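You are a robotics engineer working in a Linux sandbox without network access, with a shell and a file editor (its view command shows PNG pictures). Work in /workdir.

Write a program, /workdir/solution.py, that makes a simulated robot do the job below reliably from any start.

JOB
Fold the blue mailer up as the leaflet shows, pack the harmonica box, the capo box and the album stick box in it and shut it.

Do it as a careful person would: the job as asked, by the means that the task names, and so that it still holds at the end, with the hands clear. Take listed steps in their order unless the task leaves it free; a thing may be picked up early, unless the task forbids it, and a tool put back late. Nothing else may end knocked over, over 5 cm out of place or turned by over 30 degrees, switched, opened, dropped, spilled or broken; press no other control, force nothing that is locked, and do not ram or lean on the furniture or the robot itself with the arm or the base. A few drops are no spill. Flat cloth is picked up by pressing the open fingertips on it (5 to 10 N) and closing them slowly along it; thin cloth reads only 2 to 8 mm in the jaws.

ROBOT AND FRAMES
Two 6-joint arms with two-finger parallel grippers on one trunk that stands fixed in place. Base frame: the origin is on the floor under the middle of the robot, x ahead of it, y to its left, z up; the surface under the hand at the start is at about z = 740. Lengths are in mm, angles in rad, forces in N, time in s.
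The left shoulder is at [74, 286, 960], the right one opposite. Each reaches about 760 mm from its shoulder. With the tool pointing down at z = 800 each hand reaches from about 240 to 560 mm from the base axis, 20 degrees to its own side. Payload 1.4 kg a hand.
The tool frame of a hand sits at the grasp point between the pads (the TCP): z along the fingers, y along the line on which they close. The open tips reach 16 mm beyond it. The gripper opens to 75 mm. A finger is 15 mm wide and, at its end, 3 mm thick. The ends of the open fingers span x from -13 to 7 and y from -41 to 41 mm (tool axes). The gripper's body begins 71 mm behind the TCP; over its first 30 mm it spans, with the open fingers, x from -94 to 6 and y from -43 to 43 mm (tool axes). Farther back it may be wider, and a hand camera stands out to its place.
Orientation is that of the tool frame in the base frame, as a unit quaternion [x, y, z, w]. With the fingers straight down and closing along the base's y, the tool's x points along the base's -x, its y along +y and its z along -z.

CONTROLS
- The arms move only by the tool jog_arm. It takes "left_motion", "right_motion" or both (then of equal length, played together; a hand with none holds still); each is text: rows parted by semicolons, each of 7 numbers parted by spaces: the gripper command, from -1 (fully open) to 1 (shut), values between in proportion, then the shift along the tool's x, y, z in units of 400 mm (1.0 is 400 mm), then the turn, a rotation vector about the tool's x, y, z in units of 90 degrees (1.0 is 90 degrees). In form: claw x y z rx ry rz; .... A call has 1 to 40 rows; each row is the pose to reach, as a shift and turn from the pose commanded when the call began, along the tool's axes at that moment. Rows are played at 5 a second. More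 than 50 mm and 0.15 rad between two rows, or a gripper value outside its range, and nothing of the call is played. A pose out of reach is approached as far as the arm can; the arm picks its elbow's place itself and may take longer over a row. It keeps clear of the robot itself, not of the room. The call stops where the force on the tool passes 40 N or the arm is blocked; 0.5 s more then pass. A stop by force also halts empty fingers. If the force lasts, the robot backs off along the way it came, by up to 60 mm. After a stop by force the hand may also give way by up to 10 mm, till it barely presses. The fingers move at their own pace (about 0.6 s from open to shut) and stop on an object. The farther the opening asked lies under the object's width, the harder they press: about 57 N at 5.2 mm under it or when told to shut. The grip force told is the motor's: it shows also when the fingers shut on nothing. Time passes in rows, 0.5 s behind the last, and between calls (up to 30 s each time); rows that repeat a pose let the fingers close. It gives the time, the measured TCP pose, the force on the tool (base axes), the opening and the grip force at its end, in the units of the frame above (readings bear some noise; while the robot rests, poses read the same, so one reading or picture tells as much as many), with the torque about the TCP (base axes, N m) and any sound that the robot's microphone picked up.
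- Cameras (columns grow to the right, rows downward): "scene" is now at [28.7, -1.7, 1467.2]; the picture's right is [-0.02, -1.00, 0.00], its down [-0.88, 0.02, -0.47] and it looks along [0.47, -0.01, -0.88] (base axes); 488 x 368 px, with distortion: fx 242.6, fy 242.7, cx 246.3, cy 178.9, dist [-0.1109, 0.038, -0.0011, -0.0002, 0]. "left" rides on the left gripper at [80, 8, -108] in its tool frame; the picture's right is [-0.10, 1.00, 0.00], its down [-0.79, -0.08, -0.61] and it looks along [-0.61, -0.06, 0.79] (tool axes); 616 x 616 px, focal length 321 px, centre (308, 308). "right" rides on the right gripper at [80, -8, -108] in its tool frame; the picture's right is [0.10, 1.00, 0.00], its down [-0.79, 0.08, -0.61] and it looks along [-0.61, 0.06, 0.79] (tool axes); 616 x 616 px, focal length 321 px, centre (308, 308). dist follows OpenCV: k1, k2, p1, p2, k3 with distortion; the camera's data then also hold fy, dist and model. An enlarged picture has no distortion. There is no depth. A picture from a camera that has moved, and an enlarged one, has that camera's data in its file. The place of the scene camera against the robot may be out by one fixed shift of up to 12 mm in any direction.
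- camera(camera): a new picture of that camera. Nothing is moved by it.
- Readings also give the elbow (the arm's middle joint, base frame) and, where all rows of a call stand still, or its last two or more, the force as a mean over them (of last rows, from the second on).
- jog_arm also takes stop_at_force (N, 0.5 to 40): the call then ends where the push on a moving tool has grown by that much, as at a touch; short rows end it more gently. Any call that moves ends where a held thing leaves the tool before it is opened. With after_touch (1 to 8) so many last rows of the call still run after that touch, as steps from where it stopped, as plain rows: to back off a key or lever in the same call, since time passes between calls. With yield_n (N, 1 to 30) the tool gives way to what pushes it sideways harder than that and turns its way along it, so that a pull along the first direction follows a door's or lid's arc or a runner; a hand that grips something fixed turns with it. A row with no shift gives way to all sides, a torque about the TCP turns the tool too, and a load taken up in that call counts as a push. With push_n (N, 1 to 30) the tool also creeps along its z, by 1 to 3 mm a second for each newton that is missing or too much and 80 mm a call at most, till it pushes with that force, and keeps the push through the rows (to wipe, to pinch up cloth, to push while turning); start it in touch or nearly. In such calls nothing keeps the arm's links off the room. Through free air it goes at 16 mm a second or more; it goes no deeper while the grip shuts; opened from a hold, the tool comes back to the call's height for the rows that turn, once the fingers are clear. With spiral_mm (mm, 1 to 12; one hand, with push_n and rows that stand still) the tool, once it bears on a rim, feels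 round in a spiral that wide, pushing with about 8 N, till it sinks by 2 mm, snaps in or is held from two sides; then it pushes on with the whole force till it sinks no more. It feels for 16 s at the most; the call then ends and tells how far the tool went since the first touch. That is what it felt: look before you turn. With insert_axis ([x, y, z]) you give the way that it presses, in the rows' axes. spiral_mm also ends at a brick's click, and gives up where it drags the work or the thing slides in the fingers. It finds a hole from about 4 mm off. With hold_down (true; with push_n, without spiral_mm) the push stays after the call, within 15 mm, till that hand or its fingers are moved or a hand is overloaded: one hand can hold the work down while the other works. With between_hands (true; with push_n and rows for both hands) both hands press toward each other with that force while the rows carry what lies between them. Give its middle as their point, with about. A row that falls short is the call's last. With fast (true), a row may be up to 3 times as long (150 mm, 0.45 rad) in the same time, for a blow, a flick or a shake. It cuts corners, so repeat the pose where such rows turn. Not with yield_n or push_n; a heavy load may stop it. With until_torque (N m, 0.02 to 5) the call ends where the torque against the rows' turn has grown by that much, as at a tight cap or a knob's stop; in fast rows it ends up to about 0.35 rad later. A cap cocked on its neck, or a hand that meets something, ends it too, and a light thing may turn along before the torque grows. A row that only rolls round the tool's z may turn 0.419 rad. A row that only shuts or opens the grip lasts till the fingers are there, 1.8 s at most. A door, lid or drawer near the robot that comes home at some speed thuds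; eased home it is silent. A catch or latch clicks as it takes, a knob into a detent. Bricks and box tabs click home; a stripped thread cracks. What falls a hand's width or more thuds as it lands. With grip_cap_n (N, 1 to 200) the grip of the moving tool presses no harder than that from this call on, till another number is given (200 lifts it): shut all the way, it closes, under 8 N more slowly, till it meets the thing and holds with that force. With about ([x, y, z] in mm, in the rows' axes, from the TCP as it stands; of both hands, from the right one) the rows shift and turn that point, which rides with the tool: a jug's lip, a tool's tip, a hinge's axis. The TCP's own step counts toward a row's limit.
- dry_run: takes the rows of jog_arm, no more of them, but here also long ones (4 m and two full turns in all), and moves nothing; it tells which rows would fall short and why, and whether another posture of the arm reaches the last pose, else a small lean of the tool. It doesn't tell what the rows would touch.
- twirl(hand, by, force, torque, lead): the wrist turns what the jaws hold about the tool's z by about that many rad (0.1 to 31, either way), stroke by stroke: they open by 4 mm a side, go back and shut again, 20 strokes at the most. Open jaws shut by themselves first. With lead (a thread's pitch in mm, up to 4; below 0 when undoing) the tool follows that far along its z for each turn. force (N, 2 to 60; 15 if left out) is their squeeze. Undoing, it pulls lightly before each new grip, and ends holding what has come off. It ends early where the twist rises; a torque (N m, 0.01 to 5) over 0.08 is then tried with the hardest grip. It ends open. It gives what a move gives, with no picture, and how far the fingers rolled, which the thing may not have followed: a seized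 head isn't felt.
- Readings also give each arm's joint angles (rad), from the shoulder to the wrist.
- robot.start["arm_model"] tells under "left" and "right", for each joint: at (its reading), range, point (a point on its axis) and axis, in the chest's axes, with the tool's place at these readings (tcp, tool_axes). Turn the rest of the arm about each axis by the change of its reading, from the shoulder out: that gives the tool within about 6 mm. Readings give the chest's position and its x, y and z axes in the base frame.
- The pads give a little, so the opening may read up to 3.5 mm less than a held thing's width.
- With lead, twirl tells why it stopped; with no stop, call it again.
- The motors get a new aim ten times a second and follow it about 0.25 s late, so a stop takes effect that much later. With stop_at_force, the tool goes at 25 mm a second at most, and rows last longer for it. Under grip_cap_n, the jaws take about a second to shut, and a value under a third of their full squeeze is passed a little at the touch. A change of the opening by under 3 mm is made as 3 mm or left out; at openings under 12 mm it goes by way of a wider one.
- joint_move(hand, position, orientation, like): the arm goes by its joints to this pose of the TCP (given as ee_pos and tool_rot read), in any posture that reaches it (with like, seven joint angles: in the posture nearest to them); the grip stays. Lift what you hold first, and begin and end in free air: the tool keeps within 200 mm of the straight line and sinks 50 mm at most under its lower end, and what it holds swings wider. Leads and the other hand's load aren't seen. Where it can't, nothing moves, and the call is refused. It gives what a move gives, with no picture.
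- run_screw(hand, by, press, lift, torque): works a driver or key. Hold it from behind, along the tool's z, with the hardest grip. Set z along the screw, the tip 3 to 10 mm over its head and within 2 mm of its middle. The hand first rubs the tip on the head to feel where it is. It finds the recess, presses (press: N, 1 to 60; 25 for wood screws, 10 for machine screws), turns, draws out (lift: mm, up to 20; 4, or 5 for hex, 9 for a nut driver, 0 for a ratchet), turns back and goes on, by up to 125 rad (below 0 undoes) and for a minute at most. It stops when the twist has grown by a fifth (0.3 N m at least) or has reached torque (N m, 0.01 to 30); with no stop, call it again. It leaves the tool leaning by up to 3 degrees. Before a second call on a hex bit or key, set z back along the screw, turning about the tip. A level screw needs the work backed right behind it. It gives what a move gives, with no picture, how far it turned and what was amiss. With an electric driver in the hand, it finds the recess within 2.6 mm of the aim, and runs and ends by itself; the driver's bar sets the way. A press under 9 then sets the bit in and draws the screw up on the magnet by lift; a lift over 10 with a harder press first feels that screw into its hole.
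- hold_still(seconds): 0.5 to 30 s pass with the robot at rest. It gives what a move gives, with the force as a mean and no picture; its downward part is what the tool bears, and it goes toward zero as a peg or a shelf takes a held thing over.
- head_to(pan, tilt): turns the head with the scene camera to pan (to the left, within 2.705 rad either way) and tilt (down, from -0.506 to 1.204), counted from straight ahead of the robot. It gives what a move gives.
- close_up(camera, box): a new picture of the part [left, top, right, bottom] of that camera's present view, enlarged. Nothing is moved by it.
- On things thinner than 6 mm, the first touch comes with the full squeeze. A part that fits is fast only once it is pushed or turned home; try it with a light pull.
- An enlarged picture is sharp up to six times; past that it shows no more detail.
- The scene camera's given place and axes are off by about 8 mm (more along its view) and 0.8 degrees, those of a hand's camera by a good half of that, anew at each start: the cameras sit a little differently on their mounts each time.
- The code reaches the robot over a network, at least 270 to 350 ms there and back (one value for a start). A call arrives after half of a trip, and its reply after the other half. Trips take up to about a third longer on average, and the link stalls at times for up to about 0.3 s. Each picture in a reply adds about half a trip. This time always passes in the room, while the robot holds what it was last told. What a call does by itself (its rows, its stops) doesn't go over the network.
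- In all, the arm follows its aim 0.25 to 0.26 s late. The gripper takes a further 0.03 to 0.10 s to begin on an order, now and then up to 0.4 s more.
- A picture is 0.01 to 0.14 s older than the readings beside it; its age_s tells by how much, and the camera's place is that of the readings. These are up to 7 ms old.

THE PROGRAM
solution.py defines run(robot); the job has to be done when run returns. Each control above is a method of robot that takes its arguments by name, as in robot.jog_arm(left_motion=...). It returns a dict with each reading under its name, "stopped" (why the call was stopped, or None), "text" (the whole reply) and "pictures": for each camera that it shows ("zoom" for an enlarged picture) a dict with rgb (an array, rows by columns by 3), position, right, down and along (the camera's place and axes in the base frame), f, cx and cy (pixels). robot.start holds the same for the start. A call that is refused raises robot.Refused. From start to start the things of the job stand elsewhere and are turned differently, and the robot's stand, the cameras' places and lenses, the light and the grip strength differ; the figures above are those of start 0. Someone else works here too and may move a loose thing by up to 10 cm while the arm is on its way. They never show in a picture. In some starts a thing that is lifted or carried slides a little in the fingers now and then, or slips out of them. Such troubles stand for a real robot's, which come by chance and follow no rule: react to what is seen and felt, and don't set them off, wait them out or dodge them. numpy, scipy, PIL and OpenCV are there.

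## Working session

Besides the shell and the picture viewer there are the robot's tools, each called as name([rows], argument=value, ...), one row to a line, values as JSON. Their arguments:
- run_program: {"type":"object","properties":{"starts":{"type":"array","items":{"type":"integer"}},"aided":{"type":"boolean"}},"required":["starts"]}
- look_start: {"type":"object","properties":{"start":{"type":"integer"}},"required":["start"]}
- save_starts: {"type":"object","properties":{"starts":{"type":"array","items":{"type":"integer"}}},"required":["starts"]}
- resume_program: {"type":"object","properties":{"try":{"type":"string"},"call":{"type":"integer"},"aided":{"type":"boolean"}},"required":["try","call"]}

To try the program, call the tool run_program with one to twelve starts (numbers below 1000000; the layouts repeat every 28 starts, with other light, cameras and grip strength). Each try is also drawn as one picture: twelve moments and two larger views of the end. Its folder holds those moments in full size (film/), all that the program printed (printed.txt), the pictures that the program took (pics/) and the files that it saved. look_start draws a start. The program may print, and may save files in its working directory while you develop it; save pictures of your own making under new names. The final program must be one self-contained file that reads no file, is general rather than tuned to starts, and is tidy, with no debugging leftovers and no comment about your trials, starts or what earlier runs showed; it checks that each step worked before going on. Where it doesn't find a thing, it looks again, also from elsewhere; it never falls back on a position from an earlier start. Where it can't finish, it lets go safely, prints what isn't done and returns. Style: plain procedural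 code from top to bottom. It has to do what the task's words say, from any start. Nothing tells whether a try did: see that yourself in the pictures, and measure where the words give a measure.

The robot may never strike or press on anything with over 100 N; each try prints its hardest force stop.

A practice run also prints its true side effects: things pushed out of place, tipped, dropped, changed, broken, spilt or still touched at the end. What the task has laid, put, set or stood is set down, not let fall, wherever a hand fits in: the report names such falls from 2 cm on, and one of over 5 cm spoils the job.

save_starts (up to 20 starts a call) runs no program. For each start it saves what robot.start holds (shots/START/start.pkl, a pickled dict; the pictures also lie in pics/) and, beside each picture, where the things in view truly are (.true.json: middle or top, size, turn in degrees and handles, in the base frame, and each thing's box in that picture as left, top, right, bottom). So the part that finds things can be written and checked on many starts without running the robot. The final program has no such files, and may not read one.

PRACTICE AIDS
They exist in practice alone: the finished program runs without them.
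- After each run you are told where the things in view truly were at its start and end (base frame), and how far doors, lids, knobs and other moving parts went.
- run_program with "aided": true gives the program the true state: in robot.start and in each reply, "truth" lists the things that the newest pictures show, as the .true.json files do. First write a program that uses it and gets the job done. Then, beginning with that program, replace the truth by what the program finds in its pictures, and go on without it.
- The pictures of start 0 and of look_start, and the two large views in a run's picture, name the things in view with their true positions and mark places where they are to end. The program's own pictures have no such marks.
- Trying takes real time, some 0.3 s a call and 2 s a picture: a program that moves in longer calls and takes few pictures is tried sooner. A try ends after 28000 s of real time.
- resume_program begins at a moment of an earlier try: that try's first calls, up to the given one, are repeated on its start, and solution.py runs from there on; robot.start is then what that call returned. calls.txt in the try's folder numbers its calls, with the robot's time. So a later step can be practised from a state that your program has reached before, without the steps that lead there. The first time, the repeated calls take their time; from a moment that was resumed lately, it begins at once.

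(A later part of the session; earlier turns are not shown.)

View /workdir/tmp/m.png

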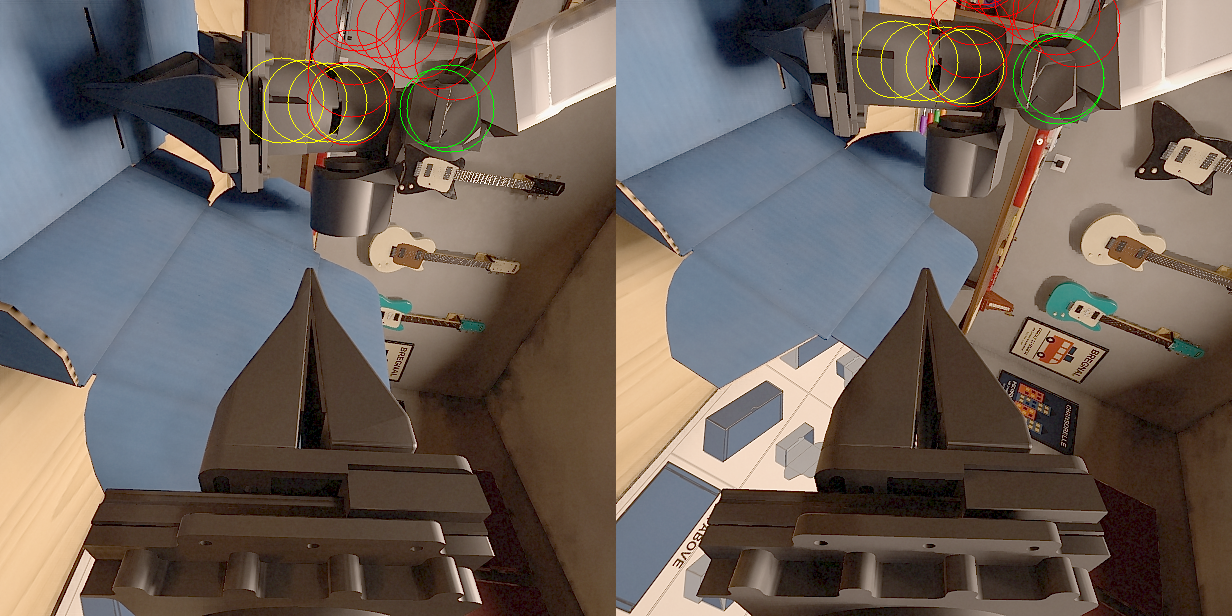

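```bash
cd /workdir && ls && wc -l src/*.py *.py old/*.py
```

```text
build.py
chk.py
dbg.py
e.py
mock.py
mont.py
off.py
old
pics
rect.py
runs
shots
solution.py
src
start0
t.py
t2.py
tmp
   326 src/a_arm.py
    51 src/ab_card.py
   265 src/b_see.py
   149 src/c_hands.py
    11 build.py
   112 chk.py
   109 dbg.py
     6 e.py
    46 mock.py
    26 mont.py
    15 off.py
    20 rect.py
   907 solution.py
     7 t.py
    16 t2.py
    25 old/e1.py
    22 old/e10.py
    37 old/e11.py
     6 old/e12.py
    19 old/e13.py
    22 old/e2.py
    32 old/e3.py
    24 old/e4.py
    15 old/e5.py
    30 old/e6.py
    31 old/e7.py
    20 old/e8.py
    20 old/e9.py
    17 old/e_back.py
    23 old/e_ear.py
    45 old/e_side036.py
    51 old/e_side044.py
    23 old/geo.py
    43 old/kin.py
   134 old/lib0.py
   921 old/sol033.py
    52 old/t2.py
    53 old/vis0.py
  3731 total
```

```bash
cd /workdir && cat src/a_arm.py src/ab_card.py
```

```text
"""Fold the blue mailer, pack the three boxes and shut it.

Lengths are in mm and angles in degrees unless a name says otherwise.  The mailer's
frame has its origin on the table under the middle of the floor panel, u to the
right along its long side, v toward its back wall and z up.
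"""
import cv2
import numpy as np
from scipy.ndimage import map_coordinates
from scipy.optimize import least_squares
from scipy.spatial.transform import Rotation

TABLE = 740.0
HANDS = ("left", "right")
JOINTS = [0, 1, 3, 4, 5, 6]
OPEN = 75.0
TIP = np.array([1.0, 0.0, 16.0])
PALM = np.array([6.0, 0.0, -71.0])
UP = np.array([0.0, 0.0, 1.0])
STIFFNESS = np.array([80.0, 80.0, 80.0, 12.0, 12.0, 12.0])  # N m per rad
STATE = {}


class Trouble(Exception):
    """A step of the job could not be done."""


# ---------------------------------------------------------------- geometry

def unit(v):
    v = np.asarray(v, float)
    return v / np.linalg.norm(v)


def spin(vector):
    """Rotation matrix of a rotation vector in radians."""
    return cv2.Rodrigues(np.asarray(vector, float))[0]


def spin_of(matrix):
    """Rotation vector of a rotation matrix."""
    return Rotation.from_matrix(matrix).as_rotvec()


def turn(axis, degrees):
    return spin(unit(axis) * np.radians(degrees))


def sin(degrees):
    return np.sin(np.radians(degrees))


def cos(degrees):
    return np.cos(np.radians(degrees))


def axes(pointing, closing):
    """Tool axes with the fingers along `pointing` and the jaws closing along `closing`."""
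    z = unit(pointing)
    y = unit(np.asarray(closing, float) - z * np.dot(closing, z))
    return np.column_stack([np.cross(y, z), y, z])


# ---------------------------------------------------------------- the arms

def call(name, **arguments):
    reply = getattr(STATE["robot"], name)(**arguments)
    if "left_ee_pos" in reply:
        STATE["reading"] = reply
    return reply


def joints(hand):
    return np.array(STATE["reading"][hand + "_joint angles"])[JOINTS]


def opening(hand):
    return STATE["reading"][hand + "_opening"]


def set_up_arm(hand, start):
    model = start["arm_model"][hand]
    chest = np.array(start["chest position"])
    axis = np.array(model["axis"])[JOINTS]
    arm = STATE[hand] = {
        "at": np.array(model["at"])[JOINTS],
        "range": np.array(model["range"])[JOINTS],
        "point": np.array(model["point"])[JOINTS] + chest,
        "axis": axis / np.linalg.norm(axis, axis=1)[:, None],
        "tcp": np.array(model["tcp"]) + chest,
        "tool": Rotation.from_matrix(np.array(model["tool_axes"]).T).as_matrix(),
        "errors": np.zeros(18),
        "play": np.array([4, 19, 11, 13, 12, 10]) / 1000,
        "bias": np.zeros(6),
        "way": np.zeros(6),
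        "grip": OPEN,
        "force": np.zeros(3),
        "lags": [],
    }
    arm["goal"] = joints(hand)
    arm["sent"] = joints(hand)


def chain(hand, q):
    """Tool pose, joint points and joint axes as the motors' readings give them."""
    arm = STATE[hand]
    rotation, shift, points, directions = np.eye(3), np.zeros(3), [], []
    for point, axis, angle in zip(arm["point"], arm["axis"], q - arm["at"]):
        points.append(rotation @ point + shift)
        directions.append(rotation @ axis)
        step = spin(axis * angle)
        shift = shift + rotation @ (point - step @ point)
        rotation = rotation @ step
    return rotation @ arm["tcp"] + shift, rotation @ arm["tool"], np.array(points), np.array(directions)


def true_chain(hand, q, errors=None):
    """The same with the arm's calibrated joint offsets and mounting error."""
    errors = STATE[hand]["errors"] if errors is None else errors
    p, tool, points, directions = chain(hand, q + errors[:6])
    lean, foot = spin(errors[9:12]), points[0]
    return (lean @ (p - foot) + foot + errors[6:9], lean @ tool,
            (points - foot) @ lean.T + foot + errors[6:9], directions @ lean.T)


def pose(hand):
    """Where the tool is now."""
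    return true_chain(hand, joints(hand))[:2]


def aim(hand):
    """Where the tool was last asked to be."""
    return true_chain(hand, STATE[hand]["goal"])[:2]


def solve(hand, p, tool, q=None, margin=0.04):
    """Joint angles for a tool pose, and by how many mm they miss it."""
    limits = STATE[hand]["range"]
    low, high = limits[:, 0] + margin, limits[:, 1] - margin
    if q is None:
        q = np.array([0.0, 0.7, 1.2, 0.8, 1.57, 0.0])
    for _ in range(40):
        at, now, points, directions = true_chain(hand, q)
        miss = np.r_[p - at, 100 * spin_of(tool @ now.T)]
        if np.linalg.norm(miss) < 0.05:
            break
        jacobian = np.vstack([np.cross(directions, at - points).T, 100 * directions.T])
        step = np.linalg.solve(jacobian.T @ jacobian + 20 * np.eye(6), jacobian.T @ miss)
        free = ~(((q <= low) & (step < 0)) | ((q >= high) & (step > 0)))
        if not free.all():
            jacobian = jacobian * free
            step = np.linalg.solve(jacobian.T @ jacobian + 20 * np.eye(6), jacobian.T @ miss)
        if np.abs(step).max() < 1e-4:
            break
        q = np.clip(q + step * min(1, 0.4 / np.abs(step).max()), low, high)
    return q, np.linalg.norm(miss)


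def swing(hand, q):
    """Go by the joints; this also tells the robot's own aim afresh."""
    arm = STATE[hand]
    p, tool = chain(hand, q)[:2]
    call("joint_move", hand=hand, position=p.tolist(),
         orientation=Rotation.from_matrix(tool).as_quat().tolist(), like=np.insert(q, 2, 0).tolist())
    arm.update(goal=q.copy(), sent=q.copy(), way=np.zeros(6), force=np.zeros(3))


def send(rows, **options):
    """Play rows of (joint angles, opening) for one hand or both; True if all were played."""
    count = len(next(iter(rows.values())))
    for first in range(0, count, 40):
        motions = {}
        for hand, part in rows.items():
            p0, tool0 = chain(hand, STATE[hand]["sent"])[:2]
            lines = []
            for q, grip in part[first:first + 40]:
                p, tool = chain(hand, q)[:2]
                row = [1 - 2 * grip / OPEN, *(tool0.T @ (p - p0) / 400), *(spin_of(tool0.T @ tool) / (np.pi / 2))]
                lines.append(" ".join("%.5f" % x for x in row))
            motions[hand + "_motion"] = ";".join(lines)
            STATE[hand].update(sent=q, grip=grip)
        reply = call("jog_arm", **motions, **options)
        if reply["stopped"] or "out of reach" in reply["text"]:
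            for hand in rows:
                swing(hand, joints(hand))
            return False
    return True


def levers(hand, q):
    """How far the point that presses goes for each radian of each joint, and the joints' axes."""
    p, tool, points, directions = true_chain(hand, q)
    return np.cross(directions, p + tool @ STATE[hand].get("presses with", TIP) - points), directions


def strain(hand, q, force):
    """How far the joints' aims must lie beyond them for the fingertips to give this force.

    The force is cut down where the tool would trail its aim so far that the arm counts as blocked.
    """
    if not force.any():
        return np.zeros(6)
    lever, directions = levers(hand, q)
    give = lever @ force / 1000 / STIFFNESS
    return give * min(1, STATE.get("cap", 0.28) / np.linalg.norm(give @ directions))


def play(paths, rest=2, **options):
    """Follow paths of (joint angles, opening, force), leading each joint by its friction play."""
    aims = {}
    for hand, path in paths.items():
        arm = STATE[hand]
        aims[hand] = [(arm["sent"], arm["grip"])]
        for q, grip, force in path:
            way = np.clip(arm["way"] + (q - arm["goal"]) / 0.002, -1, 1)
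            led = q + strain(hand, q, force) + way * arm["play"] + arm["bias"]
            aims[hand].append((np.clip(led, arm["range"][:, 0] + 0.01, arm["range"][:, 1] - 0.01), grip))
            arm.update(goal=q, way=way, force=force)
    rows = {hand: [] for hand in paths}
    for k in range(1, len(next(iter(aims.values())))):
        parts = 1
        for hand in paths:
            (p0, tool0), (p1, tool1) = (chain(hand, aims[hand][i][0])[:2] for i in (k - 1, k))
            need = max(np.linalg.norm(p1 - p0) / 46, np.linalg.norm(spin_of(tool0.T @ tool1)) / 0.14)
            parts = max(parts, int(np.ceil(need)))
        for hand in paths:
            (q0, _), (q1, grip) = aims[hand][k - 1:k + 1]
            rows[hand] += [(q0 + (q1 - q0) * (i + 1) / parts, grip) for i in range(parts)]
    return send({hand: part + part[-1:] * rest for hand, part in rows.items()}, **options)


def move(left=None, right=None, step=35.0, rest=2, **options):
    """Go in straight lines through waypoints (place, axes, opening, force); None keeps a value."""
    ways = {hand: way if isinstance(way, list) else [way]
            for hand, way in zip(HANDS, (left, right)) if way is not None}
    last = {hand: (*aim(hand), STATE[hand]["grip"], STATE[hand]["force"]) for hand in ways}
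    angles = {hand: STATE[hand]["goal"] for hand in ways}
    paths = {hand: [] for hand in ways}
    for k in range(max(len(way) for way in ways.values())):
        ahead, count = {}, 1
        for hand, way in ways.items():
            given = (*way[min(k, len(way) - 1)], None, None, None)
            ahead[hand] = [old if new is None else new for old, new in zip(last[hand], given)]
            shift = np.linalg.norm(ahead[hand][0] - last[hand][0])
            twist = np.linalg.norm(spin_of(last[hand][1].T @ ahead[hand][1]))
            press = np.linalg.norm(ahead[hand][3] - last[hand][3])
            count = max(count, int(np.ceil(max(shift / step, twist / 0.115, press / 4) - 0.02)))
        for hand in ways:
            (p0, tool0, _, force0), (p1, tool1, grip, force1) = last[hand], ahead[hand]
            twist = spin_of(tool0.T @ tool1)
            for share in np.arange(1, count + 1) / count:
                angles[hand], miss = solve(hand, p0 + (p1 - p0) * share, tool0 @ spin(twist * share), angles[hand])
                STATE["miss"] = max(STATE.get("miss", 0), miss)
                paths[hand].append((angles[hand], min(grip, OPEN), force0 + (force1 - force0) * share))
        last = ahead
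    return play(paths, rest, **options)


def lack(hand):
    """How far the fingertips are short of their aim."""
    (p, tool), (p_aim, tool_aim) = pose(hand), aim(hand)
    return p_aim - p + (tool_aim - tool) @ TIP


def follow(most=8.0, level=False, **ways):
    """Go through waypoints against a resistance, adding the force that it turns out to need.

    `most` limits that force; with `level` the push downward is left as it is given.
    """
    mask = np.array([1, 1, not level])
    extra = {hand: np.zeros(3) for hand in ways}
    for stage in zip(*ways.values()):
        if not move(**{hand: (*w[:3], w[3] + extra[hand]) for hand, w in zip(ways, stage)}, step=14, rest=1):
            return False
        for hand in ways:
            lever = levers(hand, STATE[hand]["goal"])[0]
            give = lever.T @ (lever / STIFFNESS[:, None]) / 1000
            extra[hand] += 0.7 * mask * np.linalg.solve(give + 0.5 * np.eye(3), mask * lack(hand))
            extra[hand] *= min(1, most / (np.linalg.norm(extra[hand]) + 1e-9))
    return True


def travel(left=None, right=None, rest=2):
    """Go by the joints to (joint angles, opening), both hands together."""
    goals = {hand: goal for hand, goal in zip(HANDS, (left, right)) if goal is not None}
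    count = 1 + int(max(np.abs(q - STATE[hand]["goal"]).max() for hand, (q, _) in goals.items()) / 0.09)
    return play({hand: [(STATE[hand]["goal"] + (q - STATE[hand]["goal"]) * (i + 1) / count, grip, np.zeros(3))
                        for i in range(count)] for hand, (q, grip) in goals.items()}, rest)


def settle(*hands, within=1.0, tries=3):
    """In free air, work off what the tools still lack of their aims."""
    for _ in range(tries):
        rows = {}
        for hand in hands:
            arm = STATE[hand]
            (p, tool), (p_aim, tool_aim) = pose(hand), aim(hand)
            if np.linalg.norm(p - p_aim) < within and np.linalg.norm(spin_of(tool.T @ tool_aim)) < 0.02 * within:
                continue
            lack = arm["goal"] - joints(hand)
            way = np.where(np.abs(lack) > 0.0012, np.sign(lack), arm["way"])
            onward = way * arm["way"] > 0.5
            led = np.where(onward, arm["sent"] + lack * (np.abs(lack) > 0.0012),
                           arm["goal"] + 0.9 * way * arm["play"] + arm["bias"])
            arm["way"] = way
            led = arm["sent"] + np.clip(led - arm["sent"], -0.04, 0.04)
            rows[hand] = [(np.clip(led, arm["range"][:, 0] + 0.01, arm["range"][:, 1] - 0.01), arm["grip"])] * 2
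        if not rows:
            return
        send(rows)


def note_lag(hand):
    """Learn the joints' friction play from where a free move has come to rest."""
    arm = STATE[hand]
    arm["lags"].append((arm["way"].copy(), arm["sent"] - joints(hand)))
    way, lag = (np.array(column) for column in zip(*arm["lags"]))
    for j in range(6):
        used = np.abs(way[:, j]) > 0.99
        rows = np.vstack([np.column_stack([way[used, j], np.ones(used.sum())]), [[0.5, 0], [0, 0.7]]])
        fit = np.linalg.lstsq(rows, np.r_[lag[used, j], 0.5 * arm["play"][j], 0], rcond=None)[0]
        arm["play"][j], arm["bias"][j] = np.clip(fit, [0, -0.012], [0.04, 0.012])


def park_angles(hand):
    return np.array([-0.65, 0.15, 1.6, 1.3, 1.57, -0.5])


# ---------------------------------------------------------------- the mailer

CARD = 2.8
SIDE_OF = {"left": -1, "right": 1}


def card_panels():
    """Each panel's parent, a point on its crease, the way out from it and its outline on the flat blank."""
    panels = {
        "floor": (None, None, None, [(-103.3, -59), (103.3, -59), (103.3, 59), (-103.3, 59)]),
        "front": ("floor", (0, -59), (0, -1), [(-100.5, -131.8), (100.5, -131.8), (100.5, -59), (-100.5, -59)]),
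        "back": ("floor", (0, 59), (0, 1), [(-100.5, 59), (100.5, 59), (100.5, 131.8), (-100.5, 131.8)]),
        "lid": ("back", (0, 131.8), (0, 1), [(-92.3, 131.8), (92.3, 131.8), (92.3, 245.5), (-92.3, 245.5)]),
        "flap": ("lid", (0, 245.5), (0, 1), [(-87.2, 245.5), (87.2, 245.5), (87.2, 289), (81, 304.5), (65, 310.9),
                                             (-65, 310.9), (-81, 304.5), (-87.2, 289)]),
    }
    for side, s in SIDE_OF.items():
        def mirrored(outline, t=1):
            return [(s * u, t * v) for u, v in outline][::s * t]

        ear = [(100, 62), (151, 62), (154.4, 66), (154.4, 114.2), (130, 127.9), (100, 130)]
        wing = [(92.1, 133.5), (110, 137.8), (125.8, 146.5), (135.9, 155.2), (145.6, 166.6), (155, 181.6), (155, 215.7),
                (92.1, 238.4)]
        panels.update({
            side + " front ear": ("front", (s * 100, -95), (s, 0), mirrored(ear, -1)),
            side + " back ear": ("back", (s * 100, 95), (s, 0), mirrored(ear)),
            side + " outer": ("floor", (s * 103.3, 0), (s, 0),
                              mirrored([(103.3, -60.2), (176.4, -60.2), (176.4, 60.2), (103.3, 60.2)])),
            side + " top": (side + " outer", (s * 176.4, 0), (s, 0),
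                            mirrored([(176.4, -56.3), (183.2, -56), (183.2, 56), (176.4, 56.3)])),
            side + " inner": (side + " top", (s * 183.2, 0), (s, 0),
                              mirrored([(183.2, -56), (253.3, -53), (253.3, 53), (183.2, 56)])),
            side + " wing": ("lid", (s * 92.1, 190), (s, 0), mirrored(wing)),
        })
    return panels


PANELS = card_panels()


def folded(name, points, folds):
    """Where points (u, v, height over the mid-plane) of a panel of the flat blank lie with these folds made."""
    points = np.asarray(points, float)
    while name != "floor":
        parent, crease, out, _ = PANELS[name]
        crease = np.array([*crease, 0.0])
        points = (points - crease) @ turn([out[1], -out[0], 0], folds.get(name, 0.0)).T + crease
        name = parent
    return points + CARD / 2 * UP
```

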